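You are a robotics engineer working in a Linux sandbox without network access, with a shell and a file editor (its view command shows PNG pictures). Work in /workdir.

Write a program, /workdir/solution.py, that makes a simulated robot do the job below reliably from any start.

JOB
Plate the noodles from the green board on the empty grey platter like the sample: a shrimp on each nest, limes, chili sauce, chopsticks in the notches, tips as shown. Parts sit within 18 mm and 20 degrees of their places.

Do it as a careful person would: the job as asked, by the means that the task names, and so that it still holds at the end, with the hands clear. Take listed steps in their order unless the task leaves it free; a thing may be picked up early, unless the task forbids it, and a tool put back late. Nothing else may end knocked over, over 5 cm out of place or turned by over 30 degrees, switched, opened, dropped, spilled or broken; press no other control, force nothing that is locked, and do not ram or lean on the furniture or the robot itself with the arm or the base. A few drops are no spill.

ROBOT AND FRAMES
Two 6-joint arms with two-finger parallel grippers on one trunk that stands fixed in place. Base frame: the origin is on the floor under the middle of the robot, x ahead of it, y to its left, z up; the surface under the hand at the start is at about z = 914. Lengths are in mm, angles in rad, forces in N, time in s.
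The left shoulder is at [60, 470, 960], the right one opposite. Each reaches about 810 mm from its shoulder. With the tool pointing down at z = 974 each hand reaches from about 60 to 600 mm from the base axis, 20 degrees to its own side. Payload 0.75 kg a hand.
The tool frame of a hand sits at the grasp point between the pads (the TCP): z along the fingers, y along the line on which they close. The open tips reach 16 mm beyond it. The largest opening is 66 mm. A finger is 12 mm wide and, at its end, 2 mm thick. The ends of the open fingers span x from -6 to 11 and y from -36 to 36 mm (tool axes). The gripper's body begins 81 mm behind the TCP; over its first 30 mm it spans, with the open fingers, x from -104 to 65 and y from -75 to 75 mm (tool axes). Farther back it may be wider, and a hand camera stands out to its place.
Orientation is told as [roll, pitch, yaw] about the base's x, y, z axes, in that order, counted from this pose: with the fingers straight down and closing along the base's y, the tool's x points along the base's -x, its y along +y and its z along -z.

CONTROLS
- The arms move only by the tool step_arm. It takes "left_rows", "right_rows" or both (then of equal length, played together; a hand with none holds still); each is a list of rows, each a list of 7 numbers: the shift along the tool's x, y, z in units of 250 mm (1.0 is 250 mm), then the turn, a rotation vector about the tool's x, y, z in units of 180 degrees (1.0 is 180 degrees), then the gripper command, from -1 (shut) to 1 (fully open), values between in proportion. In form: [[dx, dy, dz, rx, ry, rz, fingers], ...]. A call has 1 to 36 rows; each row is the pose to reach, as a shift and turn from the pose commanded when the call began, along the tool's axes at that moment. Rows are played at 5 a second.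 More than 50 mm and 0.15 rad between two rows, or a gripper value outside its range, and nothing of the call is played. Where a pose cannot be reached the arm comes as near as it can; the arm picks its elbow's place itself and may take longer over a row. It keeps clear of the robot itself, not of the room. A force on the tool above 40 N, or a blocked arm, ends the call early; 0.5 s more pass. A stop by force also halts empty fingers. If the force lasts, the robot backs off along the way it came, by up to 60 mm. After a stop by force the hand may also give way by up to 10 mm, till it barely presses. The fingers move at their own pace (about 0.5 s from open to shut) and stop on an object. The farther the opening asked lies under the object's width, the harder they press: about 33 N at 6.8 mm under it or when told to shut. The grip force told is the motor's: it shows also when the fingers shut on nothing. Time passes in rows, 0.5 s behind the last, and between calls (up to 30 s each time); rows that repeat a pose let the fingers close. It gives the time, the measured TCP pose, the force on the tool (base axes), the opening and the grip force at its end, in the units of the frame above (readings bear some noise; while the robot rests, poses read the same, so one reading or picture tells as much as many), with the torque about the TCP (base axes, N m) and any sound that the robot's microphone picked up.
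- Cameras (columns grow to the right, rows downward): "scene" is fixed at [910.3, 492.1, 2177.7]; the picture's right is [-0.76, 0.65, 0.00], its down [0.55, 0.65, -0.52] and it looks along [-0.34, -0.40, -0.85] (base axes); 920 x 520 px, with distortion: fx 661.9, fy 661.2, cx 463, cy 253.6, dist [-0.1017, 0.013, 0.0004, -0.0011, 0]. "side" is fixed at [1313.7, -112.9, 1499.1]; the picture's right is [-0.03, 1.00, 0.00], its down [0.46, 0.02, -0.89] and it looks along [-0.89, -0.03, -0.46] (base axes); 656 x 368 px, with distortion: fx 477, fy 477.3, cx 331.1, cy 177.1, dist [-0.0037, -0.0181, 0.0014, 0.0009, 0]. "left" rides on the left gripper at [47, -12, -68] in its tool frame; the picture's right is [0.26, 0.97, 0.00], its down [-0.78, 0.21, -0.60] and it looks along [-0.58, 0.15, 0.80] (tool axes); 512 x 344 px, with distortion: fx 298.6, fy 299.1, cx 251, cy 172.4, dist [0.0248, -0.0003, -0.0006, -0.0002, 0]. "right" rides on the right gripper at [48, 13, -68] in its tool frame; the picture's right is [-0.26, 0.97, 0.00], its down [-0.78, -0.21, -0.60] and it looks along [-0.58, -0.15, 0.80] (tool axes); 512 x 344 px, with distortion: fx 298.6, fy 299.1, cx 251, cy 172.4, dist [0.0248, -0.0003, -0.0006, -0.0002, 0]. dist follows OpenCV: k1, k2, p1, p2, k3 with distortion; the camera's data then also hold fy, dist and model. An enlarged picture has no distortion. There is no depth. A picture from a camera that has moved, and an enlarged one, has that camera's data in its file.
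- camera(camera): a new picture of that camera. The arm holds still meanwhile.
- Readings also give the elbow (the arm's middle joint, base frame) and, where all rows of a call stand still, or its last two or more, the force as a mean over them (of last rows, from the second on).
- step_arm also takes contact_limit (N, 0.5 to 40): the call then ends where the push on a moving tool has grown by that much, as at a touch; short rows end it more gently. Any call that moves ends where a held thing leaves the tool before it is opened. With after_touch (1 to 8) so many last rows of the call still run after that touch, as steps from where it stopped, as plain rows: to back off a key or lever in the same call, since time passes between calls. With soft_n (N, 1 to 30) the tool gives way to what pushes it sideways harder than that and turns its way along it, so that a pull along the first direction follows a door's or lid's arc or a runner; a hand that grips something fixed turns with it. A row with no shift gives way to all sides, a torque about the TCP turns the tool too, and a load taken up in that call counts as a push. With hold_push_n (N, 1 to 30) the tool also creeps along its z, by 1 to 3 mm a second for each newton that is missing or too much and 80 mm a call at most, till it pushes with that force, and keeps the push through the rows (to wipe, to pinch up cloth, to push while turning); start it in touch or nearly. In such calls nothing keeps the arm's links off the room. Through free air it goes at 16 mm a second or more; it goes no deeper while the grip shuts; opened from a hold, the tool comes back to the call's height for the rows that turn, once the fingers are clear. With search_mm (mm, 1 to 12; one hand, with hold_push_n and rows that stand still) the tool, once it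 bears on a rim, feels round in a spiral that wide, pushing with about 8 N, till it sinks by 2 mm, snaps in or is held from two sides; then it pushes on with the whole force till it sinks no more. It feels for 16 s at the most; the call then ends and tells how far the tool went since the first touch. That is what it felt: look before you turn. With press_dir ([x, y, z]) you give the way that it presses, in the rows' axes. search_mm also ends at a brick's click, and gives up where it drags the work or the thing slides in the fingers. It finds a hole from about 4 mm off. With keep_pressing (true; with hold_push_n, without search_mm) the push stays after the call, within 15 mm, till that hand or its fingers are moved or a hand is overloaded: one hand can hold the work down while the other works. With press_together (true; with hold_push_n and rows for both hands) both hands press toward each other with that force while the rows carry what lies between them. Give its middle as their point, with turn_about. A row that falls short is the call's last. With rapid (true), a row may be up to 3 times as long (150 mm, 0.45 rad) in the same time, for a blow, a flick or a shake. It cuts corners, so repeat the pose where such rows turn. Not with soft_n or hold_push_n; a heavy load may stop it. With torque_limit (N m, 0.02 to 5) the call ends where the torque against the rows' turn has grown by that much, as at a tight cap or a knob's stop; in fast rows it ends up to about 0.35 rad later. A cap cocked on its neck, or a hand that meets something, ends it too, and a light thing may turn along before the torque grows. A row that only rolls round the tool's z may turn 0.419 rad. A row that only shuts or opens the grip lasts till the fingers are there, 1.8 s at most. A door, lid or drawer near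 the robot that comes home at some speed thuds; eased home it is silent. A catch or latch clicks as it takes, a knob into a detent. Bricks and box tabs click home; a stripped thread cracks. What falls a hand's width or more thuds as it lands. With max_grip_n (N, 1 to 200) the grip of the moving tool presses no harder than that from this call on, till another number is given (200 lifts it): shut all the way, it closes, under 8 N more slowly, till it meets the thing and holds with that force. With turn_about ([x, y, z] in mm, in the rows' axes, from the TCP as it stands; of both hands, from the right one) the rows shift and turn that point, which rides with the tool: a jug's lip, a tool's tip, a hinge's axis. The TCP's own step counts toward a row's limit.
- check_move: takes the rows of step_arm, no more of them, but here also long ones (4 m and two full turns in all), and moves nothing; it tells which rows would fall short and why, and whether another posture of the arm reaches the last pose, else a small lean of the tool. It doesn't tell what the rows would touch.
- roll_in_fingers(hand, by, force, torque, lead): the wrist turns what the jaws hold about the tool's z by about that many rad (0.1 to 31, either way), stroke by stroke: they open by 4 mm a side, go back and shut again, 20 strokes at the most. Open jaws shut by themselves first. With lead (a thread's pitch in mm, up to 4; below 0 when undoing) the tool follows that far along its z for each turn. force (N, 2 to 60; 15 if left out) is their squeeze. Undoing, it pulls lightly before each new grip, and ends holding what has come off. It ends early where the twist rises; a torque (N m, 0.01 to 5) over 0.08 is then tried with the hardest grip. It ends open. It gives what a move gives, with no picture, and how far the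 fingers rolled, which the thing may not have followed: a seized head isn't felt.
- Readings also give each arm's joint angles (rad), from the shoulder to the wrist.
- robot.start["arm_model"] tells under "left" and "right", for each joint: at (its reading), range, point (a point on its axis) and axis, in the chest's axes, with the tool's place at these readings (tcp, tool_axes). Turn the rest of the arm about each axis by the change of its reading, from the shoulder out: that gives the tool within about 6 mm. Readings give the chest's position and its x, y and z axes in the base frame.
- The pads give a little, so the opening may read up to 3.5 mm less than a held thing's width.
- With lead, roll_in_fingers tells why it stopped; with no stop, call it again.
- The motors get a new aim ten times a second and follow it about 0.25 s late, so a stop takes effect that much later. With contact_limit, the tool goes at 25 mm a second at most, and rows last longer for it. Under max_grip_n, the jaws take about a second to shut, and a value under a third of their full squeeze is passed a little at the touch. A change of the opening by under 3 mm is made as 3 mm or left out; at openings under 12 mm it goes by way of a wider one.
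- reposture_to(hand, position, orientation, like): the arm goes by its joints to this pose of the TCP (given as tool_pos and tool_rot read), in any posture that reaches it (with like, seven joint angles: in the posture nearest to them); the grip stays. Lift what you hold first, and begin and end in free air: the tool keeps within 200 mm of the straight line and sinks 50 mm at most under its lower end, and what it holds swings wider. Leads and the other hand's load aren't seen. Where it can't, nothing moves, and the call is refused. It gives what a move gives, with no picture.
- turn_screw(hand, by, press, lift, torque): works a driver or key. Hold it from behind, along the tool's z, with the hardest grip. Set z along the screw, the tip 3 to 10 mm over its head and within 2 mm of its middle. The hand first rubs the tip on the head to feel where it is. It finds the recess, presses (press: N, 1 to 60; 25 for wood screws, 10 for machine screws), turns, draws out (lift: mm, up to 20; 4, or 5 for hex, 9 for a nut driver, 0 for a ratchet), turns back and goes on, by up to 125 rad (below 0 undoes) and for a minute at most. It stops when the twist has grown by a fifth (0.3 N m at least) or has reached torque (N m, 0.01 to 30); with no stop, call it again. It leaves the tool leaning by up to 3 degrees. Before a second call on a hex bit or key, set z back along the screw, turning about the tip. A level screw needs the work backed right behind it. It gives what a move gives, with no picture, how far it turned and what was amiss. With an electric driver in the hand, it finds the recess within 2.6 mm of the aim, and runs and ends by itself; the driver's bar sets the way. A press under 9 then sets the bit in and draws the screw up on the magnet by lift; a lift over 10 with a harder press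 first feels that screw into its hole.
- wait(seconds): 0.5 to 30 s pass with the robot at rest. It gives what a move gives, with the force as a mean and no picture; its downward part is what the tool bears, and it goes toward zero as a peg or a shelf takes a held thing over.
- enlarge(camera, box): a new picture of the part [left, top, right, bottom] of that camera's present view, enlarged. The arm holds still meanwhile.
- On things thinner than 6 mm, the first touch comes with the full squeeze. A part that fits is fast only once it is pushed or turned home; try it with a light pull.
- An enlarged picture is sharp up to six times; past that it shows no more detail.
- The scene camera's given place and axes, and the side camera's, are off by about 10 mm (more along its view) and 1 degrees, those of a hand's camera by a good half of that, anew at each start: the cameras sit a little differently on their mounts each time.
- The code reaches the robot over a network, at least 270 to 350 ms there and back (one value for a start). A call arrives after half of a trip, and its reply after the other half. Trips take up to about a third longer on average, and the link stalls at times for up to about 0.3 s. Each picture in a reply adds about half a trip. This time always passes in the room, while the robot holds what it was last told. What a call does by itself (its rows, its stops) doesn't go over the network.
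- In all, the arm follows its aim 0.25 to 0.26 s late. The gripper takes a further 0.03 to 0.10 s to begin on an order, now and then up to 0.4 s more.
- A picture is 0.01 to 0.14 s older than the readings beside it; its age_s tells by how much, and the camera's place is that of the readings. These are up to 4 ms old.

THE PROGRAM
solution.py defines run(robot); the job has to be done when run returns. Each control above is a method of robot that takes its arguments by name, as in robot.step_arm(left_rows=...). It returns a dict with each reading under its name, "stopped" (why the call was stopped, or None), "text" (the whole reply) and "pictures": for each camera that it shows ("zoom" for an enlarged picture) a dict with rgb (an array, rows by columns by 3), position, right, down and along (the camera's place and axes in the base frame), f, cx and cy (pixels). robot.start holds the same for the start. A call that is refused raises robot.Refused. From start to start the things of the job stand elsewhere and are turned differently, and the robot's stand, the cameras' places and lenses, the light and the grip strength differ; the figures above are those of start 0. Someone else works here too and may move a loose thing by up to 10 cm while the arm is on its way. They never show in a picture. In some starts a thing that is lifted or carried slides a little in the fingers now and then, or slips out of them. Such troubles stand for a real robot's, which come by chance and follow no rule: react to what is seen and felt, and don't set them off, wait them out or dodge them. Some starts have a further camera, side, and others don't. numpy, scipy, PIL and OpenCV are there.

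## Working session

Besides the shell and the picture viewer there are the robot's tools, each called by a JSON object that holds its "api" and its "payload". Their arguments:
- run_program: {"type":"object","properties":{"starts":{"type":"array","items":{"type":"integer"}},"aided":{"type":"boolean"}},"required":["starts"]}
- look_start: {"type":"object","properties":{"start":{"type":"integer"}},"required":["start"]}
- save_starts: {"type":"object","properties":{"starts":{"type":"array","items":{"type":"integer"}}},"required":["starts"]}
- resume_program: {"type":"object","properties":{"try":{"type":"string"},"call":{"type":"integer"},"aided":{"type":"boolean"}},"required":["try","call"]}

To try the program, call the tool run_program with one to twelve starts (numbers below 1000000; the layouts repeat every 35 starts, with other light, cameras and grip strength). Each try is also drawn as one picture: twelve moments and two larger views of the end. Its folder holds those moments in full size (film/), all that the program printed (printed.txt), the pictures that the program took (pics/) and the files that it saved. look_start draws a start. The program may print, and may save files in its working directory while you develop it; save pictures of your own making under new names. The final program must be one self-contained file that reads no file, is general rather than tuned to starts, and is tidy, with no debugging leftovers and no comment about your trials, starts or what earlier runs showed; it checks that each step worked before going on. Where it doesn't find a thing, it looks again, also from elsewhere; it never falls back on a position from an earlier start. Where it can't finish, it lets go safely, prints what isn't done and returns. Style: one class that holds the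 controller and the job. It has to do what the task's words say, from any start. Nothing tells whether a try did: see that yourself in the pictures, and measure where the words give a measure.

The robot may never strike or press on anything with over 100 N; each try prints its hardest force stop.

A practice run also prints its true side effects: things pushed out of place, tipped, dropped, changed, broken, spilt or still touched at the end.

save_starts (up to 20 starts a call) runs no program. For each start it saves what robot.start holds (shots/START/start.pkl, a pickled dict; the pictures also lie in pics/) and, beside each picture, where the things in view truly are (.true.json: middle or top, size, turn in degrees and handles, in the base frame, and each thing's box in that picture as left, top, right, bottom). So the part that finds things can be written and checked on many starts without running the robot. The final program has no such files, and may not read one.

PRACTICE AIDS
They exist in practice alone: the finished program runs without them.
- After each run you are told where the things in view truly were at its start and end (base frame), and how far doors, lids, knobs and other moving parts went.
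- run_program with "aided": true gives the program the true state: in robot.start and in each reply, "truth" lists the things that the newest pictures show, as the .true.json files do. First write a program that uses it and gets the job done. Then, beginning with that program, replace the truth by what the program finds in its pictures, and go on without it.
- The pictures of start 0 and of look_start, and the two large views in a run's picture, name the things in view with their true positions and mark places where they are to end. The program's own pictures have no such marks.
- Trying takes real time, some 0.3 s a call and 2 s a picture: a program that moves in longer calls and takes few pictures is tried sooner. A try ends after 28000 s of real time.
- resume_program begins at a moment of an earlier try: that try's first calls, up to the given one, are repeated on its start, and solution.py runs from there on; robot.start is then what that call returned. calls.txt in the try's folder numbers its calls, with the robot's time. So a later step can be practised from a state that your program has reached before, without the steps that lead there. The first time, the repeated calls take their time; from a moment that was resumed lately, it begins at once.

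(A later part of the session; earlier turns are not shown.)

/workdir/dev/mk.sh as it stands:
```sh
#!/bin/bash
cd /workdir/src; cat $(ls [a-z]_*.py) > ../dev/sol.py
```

```bash
cd /workdir; cat src/e_job.py; cat dev/harness.py
```

```text
    # -------------------------------------------------------------------------------------- looking

    def zoom_on(self, name, margin):
        """An enlarged view of a tray, the things nearest to it and a margin."""
        points = np.vstack([transform(self.tray(name), grid(*np.outer(TRAY_SIZE[name], (-0.5, 0.5)), (20,))),
                            *(transform(thing.pose, 0.7 * KINDS[thing.kind].shape.skin)
                              for thing in self.things if self.nearest_tray(thing) == name)])
        return self.picture('scene', (points[:, None] + margin * np.array([X, -X, Y, -Y])).reshape(-1, 3))

    def view_pose(self, hand, spot, roll, tilt):
        """A pose from which the hand's camera sees a spot on the counter."""
        bearing = np.arctan2(*(spot[:2] - shoulder(hand)[:2])[::-1])
        axes = about(Z, bearing) @ about(Y, -tilt) @ DOWN @ about(Z, roll)
        sight = axes @ unit(np.array([-0.4, 0, 1]))
        return self.within_reach(hand, pose(axes, np.append(spot[:2], COUNTER) + 150 * sight / sight[2]))

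    def calibrate(self):
        """Find the trays, and fit the cameras and the arms to their outlines in views from all sides."""
        self.grip = dict.fromkeys(SIDE, 1.0)
        for hand in SIDE:
            self.park(hand)
        whole = self.picture('scene')
        if not all(self.find_tray(whole, name) for name in TRAYS):
            return False
        views = [self.zoom_on(name, 70) for name in TRAYS]
        for hand, name in (('left', 'board'), ('right', 'platter')):
            for roll, tilt, along in ((-2.3, 0.5, 90), (-1.4, 0, -90), (-0.5, 0.3, 60), (0.4, 0, -60), (1.3, 0.5, 90),
                                      (2.2, 0.1, -90), (0.8, 0.6, None)):
                spot = (transform(self.tray(name), along * X[None])[0] if along else
                        (self.tray('board')[:3, 3] + self.tray('platter')[:3, 3]) / 2)
                self.travel(hand, self.view_pose(hand, spot, roll * SIDE[hand], tilt), 42)
                views.append(self.picture(hand))
            self.park(hand)
            if not self.fit_fingers(hand, views[-7:]):
                return False
        wrong = self.fit_trays(views, (35, 30, 25, 25, 20, 15, 12, 10, 8, 6, 5, 4, 3, 3, 2, 2, 1.5))
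        self.spread *= 6
        whole.pose = self.camera(whole, self.state)
        self.find_front_edge(whole)
        self.orient_board(views[1])
        self.weigh_notches(views[0])
        return len(wrong) < 6 and not any(sight.view.name == 'scene' for sight in wrong)

    def survey(self):
        """Bring all knowledge up to date from the scene camera, with both arms out of its way."""
        for hand in SIDE:
            self.park(hand)
        for margin, least in ((50, 1.4), (60, 1.05), (140, 1.05)):
            for name in TRAYS:
                view = self.zoom_on(name, margin)
                if name in self.misplaced_trays(view) and self.find_tray(self.picture('scene'), name):
                    view = self.zoom_on(name, margin + 20)
                    self.fit_trays([view], (15, 12, 10, 8, 6, 5, 4, 3, 2, 1.5))
                for thing in self.things:
                    self.track(view, thing, focus=False)
                self.detect(view, least)
            if not self.missing():
                return

    def search(self):
        """Look round the trays from close by, until all parts are known."""
        for hand, name in (('left', 'board'), ('right', 'platter')):
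            for x, y in ((-1, -1), (0, -1), (1, -1), (1, 1), (0, 1), (-1, 1)):
                if self.missing():
                    spot = transform(self.tray(name), np.array([[150 * x, 0.4 * TRAY_SIZE[name][1] * y, 0]]))[0]
                    self.travel(hand, self.view_pose(hand, spot, self.rng.uniform(-1, 1), 0.3))
                    view = self.picture(hand)
                    self.misplaced_trays(view)
                    self.detect(view, 1.05)
            self.park(hand)

    def look_at(self, hand, thing):
        """Measure a thing with the hand's camera. Gives whether it is still there."""
        view = self.picture(hand)
        self.misplaced_trays(view)
        self.track(view, thing, focus=True)
        return self.knows(thing)

    def check_held(self, view):
        """Measure how the part sits between the fingers. (A chopstick is squared up by them.)"""
        thing, tool = self.held, view.pose @ inverse(self.eye(view.name, self.state))
        thing.pose, back = tool @ thing.in_hand, inverse(view.pose)
        if thing.kind == 'stick':
            return
        evidence = evidence_for(view, thing.kind, view.hidden)
        area = agreement(view, thing.kind, evidence, back @ thing.pose)[1] * (1 - NEUTRAL)

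        def judge(poses):
            change = difference(thing.in_hand, inverse(tool) @ poses)
            doubt = 0.006 * np.linalg.norm(change * (1, 1, 4, 30, 30, 20), axis=-1)
            return poses, agreement(view, thing.kind, evidence, back @ poses)[0] / area - doubt
        play = KINDS[thing.kind].play + (0, 0, 3, 0, 0, 0)
        thing.pose = climb(judge, thing.pose[None], 0.6 * play, 10, self.rng)[0]
        seen = inverse(tool) @ self.polish(view, thing, view.hidden).pose
        change = np.append((seen - thing.in_hand)[:3, 3], difference(inverse(seen), inverse(thing.in_hand))[3:])
        change *= change ** 2 / (change ** 2 + np.square(IN_HAND_NOISE))
        thing.in_hand = pose(turn(change[3:]) @ thing.in_hand[:3, :3], thing.in_hand[:3, 3] + change[:3])
        thing.pose = tool @ thing.in_hand

    # -------------------------------------------------------------------------------------- the job

    def approach(self, move):
        """Bring the hand over a thing and look at it from there, until the grip is settled. Gives that grip, or None."""
        hand, thing, grip = move.hand, move.thing, self.choose_grip(move)
        for attempt in range(4):
            before, self.grip[hand] = grip, 2 * grip.opening / OPEN - 1
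            if not self.travel(hand, grip.tool @ pose(position=-48 * Z)):
                self.failed_grips.append(grip.tool)
                return None
            grip = self.choose_grip(move, before.tool) if self.look_at(hand, thing) else None
            if grip is None:
                break
            change = difference(before.tool, grip.tool)
            if np.linalg.norm(change[:3]) < 8 and np.linalg.norm(change[3:]) < 0.25:
                return grip
        self.failed_grips.append(before.tool)
        return None

    def pick(self, move):
        """Take a thing and try the grip with a short lift. Gives whether it is in the hand."""
        hand, thing, grip = move.hand, move.thing, self.approach(move)
        if grip is None:
            return False
        self.grip[hand] = 2 * grip.opening / OPEN - 1
        tips = fingers_at(grip.tool, grip.opening)
        touch = thing.kind == 'lime' and (tips[:, 2] - height_at(self.ground, tips)).min() < FLOOR_GAP + 1
        if (self.move(hand, [grip.tool @ pose(position=-36 * Z)], 8) and self.settle(hand, shifted(grip.tool, 2 * touch * Z), 6)
                and (not touch or self.touch_down(hand, grip.tool))):
            thing.shut = 0.68 * grip.width * (thing.kind == 'lime')  # if it slips, the tips are not to sweep the ground
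            thing.width, start = self.set_fingers(hand, thing.shut, max_grip_n=GRIP_FORCE[thing.kind]), self.tool(hand)
            if abs(thing.width + 1 - grip.width) < 0.1 * grip.width + 3 and self.pinches(hand, thing):
                self.move(hand, [shifted(start, 9 * Z)], 3)
                if self.set_fingers(hand, thing.shut) > thing.width - 1.5:
                    self.things, self.held = self.others(thing), thing
                    thing.origin, thing.grip, thing.in_hand = start, grip, inverse(grip.tool) @ thing.pose
                    thing.in_hand[[0, 2], 3] = (inverse(start) @ thing.pose)[[0, 2], 3]
                    return True
                if self.pinches(hand, thing):
                    self.move(hand, [shifted(start, 2 * Z)], 3, touching=True)
            self.distrust(thing.kind, grip)
        self.failed_grips.append(grip.tool)
        self.let_go(hand, grip.opening)
        return False

    def distrust(self, kind, grip):
        """Prefer other ways to hold this kind of part after a grip has slipped."""
        extra = 0.7 * (self.grip_costs[kind] - GRIPS[kind].costs) + 1.5 * (GRIPS[kind].widths == grip.width)
        self.grip_costs[kind] = GRIPS[kind].costs + extra - extra.min()

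    def shove(self, move):
        """Push a thing along a planned path, if a close look finds it where it was taken to be."""
        hand, thing, before = move.hand, move.thing, move.thing.pose
        self.grip[hand] = 2 * move.opening / OPEN - 1
        if (self.travel(hand, move.path[0] @ pose(position=-48 * Z)) and self.look_at(hand, thing)
                and np.linalg.norm(difference(before, thing.pose) * (1, 1, 1, 12, 12, 12)) < 6):
            if self.move(hand, [move.path[0] @ pose(position=-36 * Z)], 8) and self.settle(hand, move.path[0], 6):
                self.move(hand, move.path[1:], 5, touching=True)
                self.move(hand, [move.path[-2]], 5, touching=True)
            self.things = self.others(thing)
            self.let_go(hand, move.opening)

    def let_go(self, hand, opening):
        """Open the fingers and draw them back along their length."""
        self.held = None
        self.set_fingers(hand, opening)
        self.move(hand, [self.tool(hand) @ pose(position=-back * Z) for back in (12, 50)], 10)

    def put_pose(self, hand, goal):
        """The best tool pose that sets the held part down on a goal, or None."""
        thing, width = self.held, self.readings[hand + '_gripper_width']
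        kind, turns, drops = KINDS[thing.kind], LEEWAY[thing.kind], np.array([0, 1, 2, 3.5, 5])
        errors = np.vstack([np.zeros(6), self.rng.uniform(-1, 1, (30, 6))])
        exact = (goal @ turns.poses)[:, None]
        rough = exact @ twist(errors * kind.doubt)
        exact_low, rough_low = (transform(poses, kind.shape.skin)[..., 2].min(-1, keepdims=True) for poses in (exact, rough))
        tools = shifted((rough @ inverse(thing.in_hand))[:, :, None], (exact_low - rough_low + drops)[..., None] * Z)
        costs = self.strain(hand, tools, min(width + 11, OPEN), width, self.obstacles(self.things))
        costs = costs + turns.costs[:, None, None] + 3 * np.linalg.norm(errors, axis=1, keepdims=True) + 0.7 * drops
        return tools.reshape(-1, 4, 4)[costs.argmin()] if np.isfinite(costs).any() else None

    def carry(self, hand, goal):
        """Bring the held part over a goal and check there how it sits in the fingers. Gives the tool's last pose, or None."""
        tool = self.put_pose(hand, goal)
        for attempt in range(4):
            if tool is None or not self.travel(hand, shifted(tool, 14 * Z), 24):
                break
            name, view = self.nearest_tray(Record(pose=goal)), self.picture(hand)
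            on_tray = inverse(self.tray(name)) @ goal
            self.check_held(view)
            if name in self.misplaced_trays(view) and name in self.misplaced_trays(self.zoom_on(name, 50)):
                break
            goal = self.tray(name) @ on_tray
            before, tool = tool, self.put_pose(hand, goal)
            if tool is not None and np.linalg.norm(difference(before, tool) * (1, 1, 1, 40, 40, 40)) < 14:
                return tool
        return None

    def put(self, move):
        """Set the held part down on its goal or, where that fails, back where it was."""
        hand, thing = move.hand, self.held
        tool = self.carry(hand, move.goal)
        if tool is None and self.still_holds(hand):
            self.failed_grips.append(thing.origin)
            tool = shifted(thing.origin, Z)
            self.travel(hand, shifted(tool, 14 * Z), 24)
        if tool is not None and self.settle(hand, shifted(tool, 6 * Z), 6):
            self.move(hand, [shifted(tool, -Z)], 3, touching=True)
        if self.pinches(hand, thing):
            thing.pose = levelled(KINDS[thing.kind].shape, self.tool(hand) @ thing.in_hand, self.support(thing.kind))
            self.things.append(thing)
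        else:
            self.distrust(thing.kind, thing.grip)
        self.let_go(hand, min(thing.width + 11, OPEN))
        if self.knows(thing):
            self.look_at(hand, thing)

    def work(self):
        """Gives the places that are still empty at the end."""
        if not any(self.calibrate() for attempt in range(2)):
            return self.places()
        if self.notch_vote < 0:
            self.state[SLOT['platter']][2] += np.pi
            self.map_ground()
        searches = 0
        for attempt in range(80):
            self.survey()
            places = self.places()
            move = self.next_move(places)
            if move is None:
                if all(place.thing for place in places) or searches == 3:
                    break
                searches += 1
                self.search()
                continue
            self.tries[move.thing.kind] += 1
            if move.path is not None:
                self.shove(move)
            elif self.pick(move):
                self.put(move)
                self.relays = 0 if move.final else self.relays + 1
        return [place for place in places if not place.thing]


def run(robot):
    empty = Plater(robot).work()
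    print('Not done: ' + ', '.join(place.kind for place in empty) if empty else 'All parts are plated.')
"""development wrapper: logs everything, the controller itself never sees the truth"""
import pickle,time,traceback,sys
from sol import *
import sol,viz
np.set_printoptions(linewidth=220,suppress=True,precision=1)
NAME={'noodle nest':'nest','jumbo shrimp':'shrimp','lime wedge':'lime','chili sauce dish':'dish','red chopstick':'stick'}
class Log:
    def __init__(s,robot,start=None):
        s.r=robot; s.start=start or robot.start; s.Refused=robot.Refused; s.n=0; s.truth=s.start.get('truth'); s.f=open('log.pkl','wb'); pickle.dump(('start',{},s.start),s.f); s.t0=time.time()
    def __getattr__(s,name):
        def f(**k):
            r=getattr(s.r,name)(**k); s.n+=1; q=dict(r); q['pictures']={}
            for c,p in r.get('pictures',{}).items():
                q['pictures'][c]=dict(p,rgb=cv2.imencode('.png',p['rgb'])[1]); s.truth=r.get('truth')
            pickle.dump((name,k,q),s.f); s.f.flush(); return r
        return f
OUT=None; SNAP=False
def say(*a):
    global OUT
    OUT=OUT or open('dbg.txt','w'); print(*a,file=OUT,flush=True)
class Dbg(Plater):
    mv=None; sights=()
    def play(s,hand,aims,**k):
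        s.mv=s.mv or open('moves.pkl','wb'); s.played=aims; return super().play(hand,aims,**k)
    def tag(s): return f"[{s.robot.n} {s.readings['t']:.0f}s]"
    def move(s,hand,w,pace,**k):
        q0=joints_of(hand,s.read_tool(hand)); a0=s.aim[hand]; s.played=[]; ok=super().move(hand,w,pace,**k); pickle.dump(dict(hand=hand,q0=q0,a0=a0,aims=np.array(s.played),a1=s.aim[hand],q1=joints_of(hand,s.read_tool(hand)),ok=ok,pace=pace,held=s.held and s.held.kind,n=s.robot.n),s.mv); s.mv.flush(); T=s.within_reach(hand,w[-1]); M=s.tool(hand)
        say(s.tag(),'   move',hand[0],pace,'to',T[:3,3],'err',M[:3,3]-T[:3,3],f'{np.degrees(np.linalg.norm(difference(T,M)[3:])):.1f}',f'up {s.upward_push(hand):.1f}','w',s.readings[hand+'_gripper_width'],s.readings[hand+'_finger_force'],(s.readings['stopped'] or '')[:70],'SHORT'*('out of reach' in s.readings['text']),s.readings.get('sound') or s.readings.get('sounds') or ''); return ok
    def set_fingers(s,hand,o,**k):
        w=super().set_fingers(hand,o,**k); say(s.tag(),'   fingers',round(o,1),'->',w,s.readings[hand+'_finger_force'],(s.readings['stopped'] or '')[:60]); return w
    def cmp(s,t):
        T=[x for x in s.robot.truth or [] if NAME.get(x['name'])==t.kind]
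        if not T: return ''
        G=s.gauge(); p=transform(G,t.pose[None,:3,3])[0]; x=min(T,key=lambda x:np.linalg.norm(p-x['centre']))
        return f"err {p-x['centre']} yaw {0 if KINDS[t.kind].round else np.degrees(wrapped(np.arctan2(t.pose[1,0],t.pose[0,0])+heading(G)-np.radians(x['yaw']))):.0f} tilt {np.degrees(lean(t.pose)):.0f}/{x['tilt']}"
    def gauge(s):
        s.tt=getattr(s,'tt',{})
        for x in (s.robot.start.get('truth') or [])*(not s.tt)+(s.robot.truth or []): s.tt[x['name']]=np.array(x['centre'],float)
        try: A=np.array([s.tt['oblong platter'],s.tt['garnish board']])[:,:2]
        except KeyError: return np.eye(4)
        B=np.array([s.tray('platter')[:2,3],s.tray('board')[:2,3]]); a=np.arctan2(*(A[1]-A[0])[::-1])-np.arctan2(*(B[1]-B[0])[::-1]); R=about(Z,a)
        return pose(R,np.append(A.mean(0),0)-R@np.append(B.mean(0),0))
    def snap(s,view):
        if 'L' not in s.robot.__dict__ and SNAP: cv2.imwrite(f'v{s.robot.n:03d}.jpg',viz.draw(s,view),[1,85])
    def misplaced_trays(s,view):
        w=super().misplaced_trays(view); say(s.tag(),'  see',view.name,' '.join(f'{x.name[0]}{x.share*10:.0f}' for x in s.sights if x.share==x.share),'WRONG'*len(w))
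        if s.held: s.snap(view)
        return w
    def track(s,view,t,focus):
        old=t.pose.copy(); super().track(view,t,focus); d=difference(old,t.pose); d[5]*=not KINDS[t.kind].round
        if not s.knows(t): say(f'        LOST {t.kind} {old[:3,3]} m{t.match:.2f}',s.cmp(t))
        elif np.linalg.norm(d[:3])>2.5 or np.linalg.norm(d[3:])>.15 or focus: say(f'        upd {t.kind} {t.pose[:3,3]} by {np.linalg.norm(d[:3]):.1f}/{np.degrees(np.linalg.norm(d[3:])):.0f} m{t.match:.2f} e{t.edge:.2f} {s.cmp(t)}')
        if focus: s.snap(view)
    def detect(s,view,least=1.05):
        n=len(s.things); super().detect(view,least); s.snap(view)
        for t in s.things[n:]: say(f'        NEW {t.kind} {t.pose[:3,3]} m{t.match:.2f} e{t.edge:.2f} {s.cmp(t)}')
    def check_held(s,view):
        old=s.held.in_hand; super().check_held(view); d=difference(old,s.held.in_hand); say(s.tag(),'  held',s.held.kind,'shift(tool)',s.held.in_hand[:3,3]-old[:3,3],'turn',np.degrees(old[:3,:3]@d[3:]),f'm{s.held.match:.2f} e{s.held.edge:.2f}',s.cmp(s.held))
    def calibrate(s):
        ok=super().calibrate(); G=s.gauge(); say(s.tag(),'calibrated',ok,'vote',round(s.notch_vote,1),' '.join(f'{x.name[0]}{x.share*10:.0f}' for x in s.sights if x.share==x.share),'gauge',G[:2,3],'edge',np.polyval(s.front_edge,[-300,100,500]),*[np.degrees(s.state[SLOT[h,'joints']]) for h in SIDE]); return ok
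    def dump(s):
        D={k:v for k,v in s.__dict__.items() if k not in('robot','mv','sights','ground','wider_ground','focus','room','fits')}
        D['things']=[Record(**{k:(None if k=='view' else v) for k,v in t.__dict__.items()}) for t in s.things]
        D['readings']={k:v for k,v in s.readings.items() if k!='pictures'}; D['n']=s.robot.n; D['truth']=s.robot.truth
        pickle.dump(D,open(f'st{s.robot.n:03d}.pkl','wb'))
    @classmethod
    def resumed(cls,robot,folder,n):
        import lg
        D=pickle.load(open(f'/workdir/runs/{folder}/st{n:03d}.pkl','rb')); start=pickle.load(open(f'/workdir/runs/{folder}/log.pkl','rb'))[2]
        robot=Log(robot,start); D.pop('grip_costs',0); robot.n=D.pop('n'); robot.truth=D.pop('truth'); s=cls(robot); s.__dict__.update(D); s.map_ground(); return s
    def next_move(s,places):
        s.dump(); t0=time.time(); m=super().next_move(places); say(s.tag(),'PLACES',''.join('x' if p.thing else '-' for p in places),'missing',s.missing(),f'real {time.time()-s.robot.t0:.0f}s')
        if m: s.focus=m.thing; say(s.tag(),'MOVE',m.thing.kind,m.hand,'shove' if m.path is not None else 'final' if m.final else 'relay',f'cost {m.cost:.1f}',m.thing.pose[:3,3],f'lean {np.degrees(lean(m.thing.pose)):.0f}','->',(m.goal if m.path is None else m.path[-1])[:3,3],s.cmp(m.thing))
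        return m
    def choose_grip(s,m,near=None):
        g=super().choose_grip(m,near); say(s.tag(),'  grip',g and f'w{g.width} tilt {180-np.degrees(lean(g.tool)):.0f} at {g.tool[:3,3]}'); return g
    def pick(s,m):
        ok=super().pick(m)
        if not ok: say(s.tag(),'PICK FAILED')
        return ok
def run(robot,cls=Dbg):
    try:
        P=cls(Log(robot)); e=P.work(); print('empty:',[p.kind for p in e or []]); say('END',[p.kind for p in e or []])
    except Exception: say(traceback.format_exc()); print(traceback.format_exc()[-600:])
```

```bash
cd /workdir; dev/mk.sh; rm -rf src_v5; cp -r src src_v5; cd dev; export OMP_NUM_THREADS=1; python -c "import sol; print('ok')"; free -m | head -2; df -h /workdir | tail -1; cat sum.py
```

```text
ok
               total        used        free      shared  buff/cache   available
Mem:            3984         371        3484          13         381        3613
/dev/vda        252G   14G   68G  18% /
import sys,re,glob
for d in sorted(sum([glob.glob(f'/workdir/runs/{a}*') for a in sys.argv[1:]],[])):
    L=open(d+'/dbg.txt').read().split('\n'); o=[]; n=''
    last=''
    for l in L:
        m=re.match(r'\[(\d+) (\d+)s\]',l); n=m[1] if m else n
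        if 'calibrated' in l: o.append('cal '+' '.join(l.split()[3:6]))
        if ' MOVE ' in l: w=l.split(); o.append(f"{n}:{w[3][:2]}{w[4][0].upper()}{'>'*(w[5]=='relay')}{'~'*(w[5]=='shove')}{float(w[7]):.0f}")
        if 'PICK FAILED' in l: o.append('FAIL')
        if 'LOST' in l: o.append('lost-'+l.split()[1][:2])
        if 'WRONG' in l: o.append('WRONG')
        if 'SHORT' in l: o.append('SHORT@'+n)
        if 'stopped' in l: o.append(('DROP@' if 'held' in l else 'STOP@')+n)
        if 'missing' in l and 'missing []' not in l: o.append('miss'+re.search(r'missing (\[.*\])',l)[1].replace("'",''))
        if 'PLACES' in l: last=l.split()[3]+' '+l.split()[1]+' real '+l.split()[-1]
        if 'Error' in l or l.startswith('END'): o.append(l[:150])
    print(d.split('/')[-1],' '.join(o),'|',last)
```

{"api": "run_program", "payload": {"starts": [321,331,329,341,346,333,348,349], "aided": true}}

```text
start 321: the program ran to its end; ended at 1232 s after 509 calls; force stops 0; side effects: none; picture: runs/026_start321/film.png
truly, at the start (base frame, mm): oblong platter middle [521.0, -97.0, 923.0], turned -166.0 degrees; noodle nest middle [590.0, 333.0, 939.0], turned -97.0 degrees; noodle nest middle [579.0, 246.0, 939.0], turned -97.0 degrees; noodle nest middle [360.0, 281.0, 935.0], turned -92.0 degrees; jumbo shrimp middle [631.0, 408.0, 926.0], turned 172.0 degrees; jumbo shrimp middle [504.0, 273.0, 931.0], turned -27.0 degrees; jumbo shrimp middle [495.0, 199.0, 931.0], turned 43.0 degrees; lime wedge middle [595.0, 92.0, 934.0], turned -15.0 degrees; lime wedge middle [582.0, 179.0, 934.0], turned -152.0 degrees; chili sauce dish middle [390.0, 71.0, 932.0], turned 9.0 degrees; red chopstick middle [449.0, 280.0, 942.0], turned 173.0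 degrees; red chopstick middle [413.0, 284.0, 942.0], turned 173.0 degrees; garnish board middle [499.0, 238.0, 926.0], turned -97.0 degrees
truly, at the end (base frame, mm): oblong platter middle [521.0, -97.0, 923.0], turned -166.0 degrees; noodle nest middle [633.0, -107.0, 935.0], turned -83.0 degrees; noodle nest middle [571.0, -123.0, 935.0], turned -157.0 degrees; noodle nest middle [502.0, -137.0, 935.0], turned -40.0 degrees; jumbo shrimp middle [501.0, -137.0, 957.0], turned -146.0 degrees; jumbo shrimp middle [570.0, -124.0, 957.0], turned -138.0 degrees; jumbo shrimp middle [630.0, -103.0, 957.0], turned -133.0 degrees; lime wedge middle [547.0, -48.0, 930.0], turned -165.0 degrees; lime wedge middle [610.0, -32.0, 930.0], turned -172.0 degrees; chili sauce dish middle [472.0, -67.0, 931.0], turned 51.0 degrees; red chopstick middle [391.0, -128.0, 931.0], turned -166.0 degrees; red chopstick middle [416.0, -121.0, 931.0], turned -165.0 degrees; sample dish middle [451.0, -451.0, 966.0], turned -90.0 degrees
empty: []

start 331: the program ran to its end; ended at 1134 s after 467 calls; force stops 0; side effects: none; picture: runs/026_start331/film.png
truly, at the start (base frame, mm): oblong platter middle [526.0, -71.0, 923.0], turned -165.0 degrees; noodle nest middle [457.0, 483.0, 935.0], turned -115.0 degrees; noodle nest middle [562.0, 340.0, 939.0], turned -76.0 degrees; noodle nest middle [547.0, 175.0, 939.0], turned -2.0 degrees; jumbo shrimp middle [457.0, 406.0, 931.0], turned -88.0 degrees; jumbo shrimp middle [471.0, 246.0, 931.0], turned 6.0 degrees; jumbo shrimp middle [579.0, 257.0, 931.0], turned 116.0 degrees; lime wedge middle [536.0, 403.0, 934.0], turned -176.0 degrees; lime wedge middle [464.0, 172.0, 934.0], turned 2.0 degrees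; chili sauce dish middle [373.0, 169.0, 935.0], turned -155.0 degrees; red chopstick middle [405.0, 329.0, 942.0], turned -178.0 degrees; red chopstick middle [369.0, 328.0, 942.0], turned -178.0 degrees; garnish board middle [461.0, 296.0, 926.0], turned -88.0 degrees
truly, at the end (base frame, mm): oblong platter middle [526.0, -71.0, 923.0], turned -165.0 degrees; noodle nest middle [574.0, -97.0, 935.0], turned 106.0 degrees; noodle nest middle [641.0, -77.0, 935.0], turned -116.0 degrees; noodle nest middle [505.0, -116.0, 935.0], turned -35.0 degrees; jumbo shrimp middle [508.0, -116.0, 957.0], turned -143.0 degrees; jumbo shrimp middle [643.0, -75.0, 957.0], turned -124.0 degrees; jumbo shrimp middle [575.0, -92.0, 957.0], turned -137.0 degrees; lime wedge middle [616.0, 3.0, 930.0], turned -159.0 degrees; lime wedge middle [549.0, -25.0, 930.0], turned -165.0 degrees; chili sauce dish middle [476.0, -41.0, 931.0], turned -163.0 degrees; red chopstick middle [420.0, -97.0, 931.0], turned -165.0 degrees; red chopstick middle [395.0, -104.0, 931.0], turned -165.0 degrees
empty: ['shrimp']

start 329: the program ran to its end; ended at 1055 s after 416 calls; force stops 0; side effects: none; picture: runs/026_start329/film.png
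truly, at the start (base frame, mm): oblong platter middle [513.0, -92.0, 923.0], turned -165.0 degrees; noodle nest middle [521.0, 464.0, 939.0], turned -57.0 degrees; noodle nest middle [571.0, 378.0, 937.0], turned -3.0 degrees; noodle nest middle [568.0, 276.0, 939.0], turned 180.0 degrees; jumbo shrimp middle [430.0, 436.0, 931.0], turned -83.0 degrees; jumbo shrimp middle [463.0, 274.0, 931.0], turned 80.0 degrees; jumbo shrimp middle [463.0, 194.0, 931.0], turned 81.0 degrees; lime wedge middle [529.0, 170.0, 934.0], turned -57.0 degrees; lime wedge middle [317.0, 211.0, 931.0], turned 3.0 degrees; chili sauce dish middle [373.0, 132.0, 931.0], turned -147.0 degrees; red chopstick middle [385.0, 355.0, 942.0], turned -173.0 degrees; red chopstick middle [349.0, 351.0, 942.0], turned -173.0 degrees; sample dish middle [461.0, -482.0, 966.0], turned -92.0 degrees; garnish board middle [444.0, 327.0, 926.0], turned -83.0 degrees
truly, at the end (base frame, mm): oblong platter middle [513.0, -92.0, 923.0], turned -165.0 degrees; noodle nest middle [563.0, -116.0, 935.0], turned -116.0 degrees; noodle nest middle [492.0, -134.0, 935.0], turned -95.0 degrees; noodle nest middle [624.0, -101.0, 935.0], turned 123.0 degrees; jumbo shrimp middle [630.0, -100.0, 957.0], turned -139.0 degrees; jumbo shrimp middle [562.0, -114.0, 957.0], turned -142.0 degrees; jumbo shrimp middle [492.0, -133.0, 957.0], turned -145.0 degrees; lime wedge middle [603.0, -28.0, 930.0], turned -172.0 degrees; lime wedge middle [538.0, -41.0, 930.0], turned -163.0 degrees; chili sauce dish middle [462.0, -64.0, 931.0], turned -118.0 degrees; red chopstick middle [382.0, -126.0, 931.0], turned -164.0 degrees; red chopstick middle [407.0, -118.0, 931.0], turned -165.0 degrees; sample dish middle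 [461.0, -482.0, 966.0], turned -92.0 degrees
empty: []

start 341: the program ran to its end; ended at 1020 s after 404 calls; force stops 0; side effects: none; picture: runs/026_start341/film.png
truly, at the start (base frame, mm): oblong platter middle [502.0, -53.0, 923.0], turned -164.0 degrees; noodle nest middle [630.0, 485.0, 939.0], turned -58.0 degrees; noodle nest middle [573.0, 356.0, 939.0], turned -95.0 degrees; noodle nest middle [623.0, 263.0, 936.0], turned -14.0 degrees; jumbo shrimp middle [511.0, 521.0, 927.0], turned 70.0 degrees; jumbo shrimp middle [605.0, 167.0, 921.0], turned -157.0 degrees; jumbo shrimp middle [498.0, 284.0, 931.0], turned -173.0 degrees; lime wedge middle [542.0, 201.0, 934.0], turned -159.0 degrees; lime wedge middle [352.0, 308.0, 929.0], turned -85.0 degrees; chili sauce dish middle [364.0, 222.0, 935.0], turned 138.0 degrees; red chopstick middle [442.0, 385.0, 942.0], turned 175.0 degrees; red chopstick middle [406.0, 388.0, 942.0], turned 175.0 degrees; garnish board middle [494.0, 345.0, 926.0], turned -95.0 degrees; sample dish middle [549.0, -416.0, 966.0], turned -93.0 degrees
truly, at the end (base frame, mm): oblong platter middle [501.0, -53.0, 923.0], turned -163.0 degrees; noodle nest middle [550.0, -75.0, 935.0], turned -150.0 degrees; noodle nest middle [613.0, -62.0, 935.0], turned -138.0 degrees; noodle nest middle [481.0, -95.0, 935.0], turned -56.0 degrees; jumbo shrimp middle [481.0, -92.0, 957.0], turned -146.0 degrees; jumbo shrimp middle [549.0, -75.0, 957.0], turned -148.0 degrees; jumbo shrimp middle [616.0, -58.0, 957.0], turned -131.0 degrees; lime wedge middle [591.0, 24.0, 930.0], turned -166.0 degrees; lime wedge middle [524.0, -4.0, 930.0], turned -163.0 degrees; chili sauce dish middle [452.0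, -24.0, 931.0], turned 117.0 degrees; red chopstick middle [373.0, -88.0, 931.0], turned -163.0 degrees; red chopstick middle [398.0, -81.0, 931.0], turned -163.0 degrees
empty: []

start 346: the program ran to its end; ended at 1133 s after 458 calls; force stops 0; side effects: none; picture: runs/026_start346/film.png
truly, at the start (base frame, mm): oblong platter middle [482.0, -213.0, 923.0], turned 34.0 degrees; noodle nest middle [582.0, 346.0, 936.0], turned 134.0 degrees; noodle nest middle [307.0, 274.0, 935.0], turned 2.0 degrees; noodle nest middle [527.0, 138.0, 939.0], turned -89.0 degrees; jumbo shrimp middle [465.0, 306.0, 931.0], turned 1.0 degrees; jumbo shrimp middle [575.0, 224.0, 931.0], turned -100.0 degrees; jumbo shrimp middle [448.0, 168.0, 931.0], turned 51.0 degrees; lime wedge middle [551.0, 47.0, 934.0], turned 81.0 degrees; lime wedge middle [586.0, 144.0, 929.0], turned -89.0 degrees; chili sauce dish middle [413.0, 82.0, 935.0], turned -22.0 degrees; red chopstick middle [392.0, 242.0, 942.0], turned -179.0 degrees; red chopstick middle [356.0, 241.0, 942.0], turned -179.0 degrees; garnish board middle [447.0, 208.0, 926.0], turned -89.0 degrees
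truly, at the end (base frame, mm): oblong platter middle [482.0, -213.0, 923.0], turned 34.0 degrees; noodle nest middle [428.0, -208.0, 935.0], turned 37.0 degrees; noodle nest middle [487.0, -166.0, 935.0], turned 82.0 degrees; noodle nest middle [366.0, -250.0, 935.0], turned -135.0 degrees; jumbo shrimp middle [489.0, -166.0, 957.0], turned 55.0 degrees; jumbo shrimp middle [430.0, -207.0, 957.0], turned 55.0 degrees; jumbo shrimp middle [367.0, -248.0, 957.0], turned 55.0 degrees; lime wedge middle [473.0, -269.0, 930.0], turned 36.0 degrees; lime wedge middle [415.0, -311.0, 930.0], turned 36.0 degrees; chili sauce dish middle [539.0, -225.0, 931.0], turned 12.0 degrees; red chopstick middle [573.0, -153.0, 931.0], turned 34.0 degrees; red chopstick middle [592.0, -135.0, 931.0], turned 34.0 degrees; sample dish middle [481.0, -562.0, 966.0], turned -88.0 degrees
empty: []

start 333: the program ran to its end; ended at 1019 s after 410 calls; force stops 0; side effects: none; picture: runs/026_start333/film.png
truly, at the start (base frame, mm): oblong platter middle [441.0, -87.0, 923.0], turned -26.0 degrees; noodle nest middle [573.0, 457.0, 939.0], turned -25.0 degrees; noodle nest middle [553.0, 369.0, 939.0], turned 85.0 degrees; noodle nest middle [568.0, 272.0, 939.0], turned 168.0 degrees; jumbo shrimp middle [478.0, 496.0, 931.0], turned 135.0 degrees; jumbo shrimp middle [454.0, 397.0, 931.0], turned -21.0 degrees; jumbo shrimp middle [453.0, 322.0, 931.0], turned 49.0 degrees; lime wedge middle [572.0, 190.0, 934.0], turned -171.0 degrees; lime wedge middle [466.0, 183.0, 932.0], turned -16.0 degrees; chili sauce dish middle [338.0, 208.0, 935.0], turned 19.0 degrees; red chopstick middle [399.0, 398.0, 942.0], turned 179.0 degrees; red chopstick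 middle [363.0, 398.0, 942.0], turned 179.0 degrees; garnish board middle [453.0, 362.0, 926.0], turned -91.0 degrees; sample dish middle [457.0, -433.0, 966.0], turned -96.0 degrees
truly, at the end (base frame, mm): oblong platter middle [441.0, -87.0, 923.0], turned -26.0 degrees; noodle nest middle [484.0, -70.0, 935.0], turned -102.0 degrees; noodle nest middle [418.0, -35.0, 935.0], turned 47.0 degrees; noodle nest middle [354.0, -4.0, 935.0], turned 129.0 degrees; jumbo shrimp middle [420.0, -38.0, 957.0], turned 0.0 degrees; jumbo shrimp middle [356.0, -6.0, 957.0], turned -5.0 degrees; jumbo shrimp middle [485.0, -73.0, 957.0], turned -10.0 degrees; lime wedge middle [387.0, -104.0, 930.0], turned -26.0 degrees; lime wedge middle [321.0, -75.0, 930.0], turned -26.0 degrees; chili sauce dish middle [460.0, -139.0, 931.0], turned -175.0 degrees; red chopstick middle [560.0, -150.0, 931.0], turned -27.0 degrees; red chopstick middle [537.0, -138.0, 931.0], turned -27.0 degrees; sample dish middle [457.0, -433.0, 966.0], turned -96.0 degrees; garnish board middle [453.0, 362.0, 926.0], turned -91.0 degrees
empty: []

start 348: the program ran to its end; ended at 927 s after 355 calls; force stops 0; side effects: none; picture: runs/026_start348/film.png
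truly, at the start (base frame, mm): oblong platter middle [467.0, -25.0, 923.0], turned -170.0 degrees; noodle nest middle [516.0, 408.0, 939.0], turned -92.0 degrees; noodle nest middle [569.0, 319.0, 936.0], turned -105.0 degrees; noodle nest middle [464.0, 187.0, 939.0], turned 1.0 degrees; jumbo shrimp middle [562.0, 231.0, 929.0], turned -149.0 degrees; jumbo shrimp middle [436.0, 341.0, 931.0], turned -22.0 degrees; jumbo shrimp middle [433.0, 266.0, 931.0], turned 48.0 degrees; lime wedge middle [550.0, 143.0, 934.0], turned 87.0 degrees; lime wedge middle [510.0, 485.0, 929.0], turned 173.0 degrees; chili sauce dish middle [327.0, 150.0, 935.0], turned 87.0 degrees; red chopstick middle [381.0, 343.0, 942.0], turned 178.0 degrees; red chopstick middle [345.0, 345.0, 942.0], turned 178.0 degrees; garnish board middle [434.0, 306.0, 926.0], turned -92.0 degrees; sample dish middle [444.0, -368.0, 966.0], turned -89.0 degrees
truly, at the end (base frame, mm): oblong platter middle [467.0, -25.0, 923.0], turned -170.0 degrees; noodle nest middle [514.0, -54.0, 935.0], turned -166.0 degrees; noodle nest middle [576.0, -45.0, 935.0], turned -144.0 degrees; noodle nest middle [441.0, -65.0, 935.0], turned -14.0 degrees; jumbo shrimp middle [441.0, -64.0, 957.0], turned -150.0 degrees; jumbo shrimp middle [578.0, -45.0, 957.0], turned -150.0 degrees; jumbo shrimp middle [511.0, -51.0, 957.0], turned -156.0 degrees; lime wedge middle [565.0, 39.0, 930.0], turned -164.0 degrees; lime wedge middle [500.0, 22.0, 930.0], turned -162.0 degrees; chili sauce dish middle [420.0, 9.0, 931.0], turned 85.0 degrees; red chopstick middle [361.0, -42.0, 931.0], turned -170.0 degrees; red chopstick middle [334.0, -46.0, 931.0], turned -170.0 degrees; sample dish middle [444.0, -368.0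, 966.0], turned -89.0 degrees
empty: []

start 349: the program ran to its end; ended at 1109 s after 452 calls; force stops 0; side effects: none; picture: runs/026_start349/film.png
truly, at the start (base frame, mm): oblong platter middle [469.0, -169.0, 923.0], turned 16.0 degrees; noodle nest middle [528.0, 381.0, 935.0], turned 103.0 degrees; noodle nest middle [517.0, 210.0, 939.0], turned -88.0 degrees; noodle nest middle [547.0, 137.0, 939.0], turned 19.0 degrees; jumbo shrimp middle [522.0, 276.0, 931.0], turned -179.0 degrees; jumbo shrimp middle [431.0, 290.0, 931.0], turned 46.0 degrees; jumbo shrimp middle [435.0, 193.0, 931.0], turned 118.0 degrees; lime wedge middle [591.0, 57.0, 922.0], turned -91.0 degrees; lime wedge middle [459.0, 91.0, 934.0], turned 152.0 degrees; chili sauce dish middle [356.0, 43.0, 935.0], turned 34.0 degrees; red chopstick middle [384.0, 223.0, 942.0], turned -178.0 degrees; red chopstick middle [348.0, 221.0, 942.0], turned -178.0 degrees; garnish board middle [440.0, 190.0, 926.0], turned -88.0 degrees
truly, at the end (base frame, mm): oblong platter middle [469.0, -169.0, 923.0], turned 16.0 degrees; noodle nest middle [491.0, -127.0, 935.0], turned -62.0 degrees; noodle nest middle [348.0, -166.0, 935.0], turned -120.0 degrees; noodle nest middle [419.0, -147.0, 935.0], turned -13.0 degrees; jumbo shrimp middle [493.0, -127.0, 957.0], turned 35.0 degrees; jumbo shrimp middle [421.0, -147.0, 957.0], turned 34.0 degrees; jumbo shrimp middle [351.0, -167.0, 957.0], turned 36.0 degrees; lime wedge middle [441.0, -217.0, 925.0], turned -163.0 degrees; lime wedge middle [373.0, -240.0, 930.0], turned 16.0 degrees; chili sauce dish middle [520.0, -198.0, 931.0], turned 38.0 degrees; red chopstick middle [600.0, -136.0, 931.0],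 turned 15.0 degrees; red chopstick middle [575.0, -144.0, 931.0], turned 15.0 degrees; sample dish middle [524.0, -540.0, 966.0], turned -74.0 degrees
empty: []
```

```bash
cd /workdir/dev; export OMP_NUM_THREADS=1; python sum.py 026; cat f.sh
```

```text
026_start321 cal True vote -3.0 41:neL>6 58:neR5 FAIL 70:neR6 FAIL 83:neR6 104:neL>4 123:neR1 DROP@134 141:neR1 161:neL>4 180:neR0 198:shL>10 217:shR8 237:shL>6 255:shR4 274:shL>4 lost-sh FAIL 281:shL>5 WRONG DROP@291 298:shL~20 312:shL>7 329:shR1 350:liL>10 369:liR9 389:liL>6 DROP@398 FAIL 404:liL>9 427:liR3 450:diR1 468:stL3 487:stL3 END [] | xxxxxxxxxxx 1228s] real 1426s
026_start329 cal True vote -2.8 41:neL>7 lost-ne FAIL 46:neL>7 64:neR4 84:neL>4 102:neR2 122:neL>3 139:neR0 157:shL>10 175:shR8 193:shL>6 211:shR4 231:shL>3 249:shR1 268:liL>10 289:liR9 310:liL>6 330:liR2 354:diL1 WRONG WRONG 375:stL3 395:stL2 END [] | xxxxxxxxxxx 1052s] real 1222s
026_start331 cal True vote -3.2 41:neL>7 60:neR5 79:neL>3 99:neR0 119:shL>16 139:shR14 DROP@147 154:shR~16 167:shR>17 185:shR14 203:shL>4 222:shR2 242:liL7 264:liL>6 289:liR3 313:stL2 333:shR>26 DROP@340 FAIL 347:stL2 368:neL>5 385:neR2 404:shL>10 423:shR8 443:diL2 END ['shrimp'] | xxxxx-xxxxx 1118s] real 1307s
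026_start333 cal True vote 3.1 39:neL>2 58:neR0 77:neL1 94:neL0 114:shL4 135:shL1 154:shL0 173:liL~7 185:liL2 207:liL~9 220:liL>6 243:liR2 270:diL>4 289:diR1 310:stL>6 330:stL>9 351:stR3 370:stL>5 390:stR2 END [] | xxxxxxxxxxx 1016s] real 1174s
026_start341 cal True vote -2.5 39:neL>7 58:neR4 81:neL>4 103:neR1 121:neL2 141:shL>12 161:shR10 180:shL7 200:shL>6 220:shR1 241:liL5 263:liL~9 276:liL4 FAIL 287:liL6 DROP@296 FAIL 303:liL>6 324:liR3 349:diL1 368:stL2 386:stL2 END [] | xxxxxxxxxxx 1015s] real 1182s
026_start346 cal True vote 2.8 41:neL>3 59:neR0 79:neL>3 99:neR0 119:neL>3 137:neR0 155:shL>3 173:shR0 191:shL>3 209:shR0 228:shL~10 240:shL>4 259:shR0 276:liL>6 300:liR0 322:liL>19 345:liR0 365:diR2 385:stL>5 404:stR2 423:stL>5 441:stR1 END [] | xxxxxxxxxxx 1129s] real 1317s
026_start348 cal True vote -3.2 39:neL4 59:neL2 77:shL>8 94:shL7 111:neL>3 130:neR1 149:shL4 FAIL 154:shL>5 172:shR3 190:shL4 FAIL 195:shL~14 206:shL4 225:liL>6 249:liL5 269:liL~7 280:liL4 299:diL0 318:stL1 337:stL0 END [] | xxxxxxxxxxx 923s] real 1118s
026_start349 cal True vote 3.4 39:neL>3 60:neR0 79:neL>3 97:neR0 116:neL>3 135:neR0 152:shL>3 170:shR0 191:shL>3 210:shR0 FAIL 221:shR0 240:shL>3 260:shR0 278:liL>3 299:liR0 317:liL>13 337:liR0 358:diR0 376:stL>5 396:stR2 414:stL>5 433:stR1 END [] | xxxxxxxxxxx 1105s] real 1286s
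#!/bin/bash
awk -v a=$2 -v b=$3 '{ if (match($0,/^\[[0-9]+/)) n=substr($0,2,RLENGTH-1)+0; if (n>=a && n<=b) print }' $(ls -d /workdir/runs/*$1 | tail -1)/dbg.txt | cut -c1-${4:-190}
```

```bash
cd /workdir/dev; export OMP_NUM_THREADS=1; ./f.sh 349 276 380 | grep -v 'see \|move ' | cut -c1-170; ./f.sh 349 400 460 | grep -i lime
```

```text
[278 701s] PLACES xxxxxx----- missing [] real 867s
[278 701s] MOVE lime left relay cost 3.0 [459.9  90.1 934.4] lean 0 -> [330.  -45.  924.4] err [-0.1  0.4  0.4] yaw 1 tilt 0/0
[278 701s]   grip w21.5 tilt 11 at [455.3  88.7 944.6]
        upd lime [459.5  90.4 934.4] by 0.1/0 m0.93 e0.97 err [-0.2  0.6  0.4] yaw 0 tilt 0/0
[280 716s]   grip w21.5 tilt 11 at [455.   89.1 944.6]
[286 726s]    fingers 14.6 -> 19.8 10.0 
[288 729s]    fingers 14.6 -> 19.8 9.3 
[290 733s]   held lime shift(tool) [-0.   0.1  0. ] turn [ 0.1 -0.  -0.1] m0.71 e0.55 err [-0.6  0.5 -0.7] yaw -3 tilt 0/1
[294 738s]    fingers 30.8 -> 30.8 0.2 
        upd lime [329.9 -44.9 924.4] by 0.8/4 m0.71 e0.90 err [0.1 0.3 0.4] yaw -0 tilt 0/0
[299 749s] PLACES xxxxxx----- missing [] real 924s
[299 749s] MOVE lime right final cost 0.1 [330.2 -45.1 924.4] lean 0 -> [ 372.6 -242.   930.4] err [0.5 0.  0.4] yaw 0 tilt 0/0
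[299 749s]   grip w21.5 tilt 8 at [324.4 -35.3 933.7]
        upd lime [330.5 -45.6 924.4] by 0.5/0 m0.72 e0.91 err [ 0.7 -0.5  0.4] yaw 0 tilt 0/0
[301 763s]   grip w21.5 tilt 8 at [324.7 -35.9 933.7]
[305 771s]    fingers 14.6 -> 20.2 9.4 
[307 774s]    fingers 14.6 -> 20.0 10.3 
[309 779s]   held lime shift(tool) [-1.3 -0.1  0. ] turn [-0.  -0.   0.1] m0.90 e0.85 err [-0.4 -1.1  0. ] yaw -1 tilt 0/1
[312 783s]    fingers 31.2 -> 31.0 0.1 
        upd lime [ 373.4 -242.3  930.4] by 1.3/1 m0.93 e0.98 err [-0.1 -1.1  0.4] yaw 0 tilt 0/0
[317 792s] PLACES xxxxxx-x--- missing [] real 974s
[317 792s] MOVE lime left relay cost 12.8 [582.7  56.4 923. ] lean 113 -> [330.  -45.  924.4] err [-9.3  0.9  1. ] yaw 178 tilt 113/109
[317 792s]   grip w52.0 tilt 49 at [582.2  57.3 944.9]
        upd lime [582.8  56.3 921. ] by 2.0/3 m0.94 e0.98 err [-9.   0.7 -1. ] yaw 180 tilt 112/109
[320 807s]   grip w52.0 tilt 48 at [582.7  58.  942.9]
[323 813s]    fingers 35.4 -> 51.0 10.0 
[325 816s]    fingers 35.4 -> 51.0 10.0 
[328 827s]   held lime shift(tool) [-0.1  0.  -0. ] turn [0. 0. 0.] m0.94 e0.88 err [1.1 1.3 9.1] yaw -180 tilt 25/164
[332 833s]    fingers 62.0 -> 62.0 0.1 
        upd lime [315.2 -48.  924.4] by 14.5/1 m0.83 e0.90 err [-3.5 -1.2  5.4] yaw -180 tilt 0/120
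[337 844s] PLACES xxxxxx-x--- missing [] real 1034s
[337 844s] MOVE lime right final cost 0.3 [315.5 -47.8 924.4] lean 0 -> [ 442.  -222.1  930.4] err [-3.1 -1.1  5.4] yaw -180 tilt 0/120
[337 844s]   grip w21.5 tilt 8 at [320.8 -57.9 933.7]
        upd lime [314.4 -48.8 924.4] by 1.4/0 m0.73 e0.97 err [-4.4 -1.7  5.4] yaw -180 tilt 0/120
[339 858s]   grip w21.5 tilt 8 at [319.7 -58.8 933.7]
[345 868s]    fingers 14.6 -> 20.0 9.9 
[347 870s]    fingers 14.6 -> 20.0 9.7 
[349 876s]   held lime shift(tool) [-0.2 -0.1  0. ] turn [-0.1 -0.   0. ] m0.90 e0.83 err [-0.1 -3.8  4.9] yaw 179 tilt 0/121
[353 881s]    fingers 31.0 -> 31.0 0.1 
        upd lime [ 442.7 -222.1  930.4] by 0.7/0 m0.93 e1.00 err [ 0.9 -3.8  5.4] yaw 179 tilt 0/120
[358 890s] PLACES xxxxxxxx--- missing [] real 1083s
[358 890s] MOVE dish right final cost 0.5 [357.   41.9 935. ] lean 0 -> [ 519.5 -199.9  931. ] err [ 0.1  0.2 -0. ] yaw 0 tilt 0/0
[358 890s]   grip w51.5 tilt 16 at [357.2  42.1 945.4]
        upd dish [357.3  42.1 935. ] by 0.2/0 m0.86 e0.94 err [ 0.3  0.3 -0. ] yaw 0 tilt 0/0
[361 904s]   grip w51.5 tilt 16 at [357.4  42.3 945.4]
[364 910s]    fingers 0.0 -> 49.5 9.3 
[366 912s]    fingers 0.0 -> 49.5 9.7 
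[368 917s]   held dish shift(tool) [-0.3 -0.   0. ] turn [ 0.  0. -0.] m0.92 e0.90 err [-0.3 -0.2 -0.4] yaw 0 tilt 0/0
[371 923s]    fingers 60.5 -> 60.5 0.0 
        upd dish [ 520.7 -199.4  931. ] by 1.1/0 m0.91 e0.96 err [ 0.1 -0.3  0. ] yaw 0 tilt 0/0
[376 931s] PLACES xxxxxxxxx-- missing [] real 1122s
[376 931s] MOVE stick left relay cost 5.4 [384.2 222.5 942. ] lean 0 -> [300.  30. 918.] err [-0.7  0.5 -0. ] yaw 1 tilt 0/0
[376 931s]   grip w7.4 tilt 0 at [383.5 235.3 956. ]
        upd stick [383.6 221.8 942. ] by 0.6/0 m1.00 e0.99 err [-1.2  0.   0. ] yaw 1 tilt 0/0
[378 942s]   grip w7.4 tilt 0 at [383.  234.7 956. ]
```

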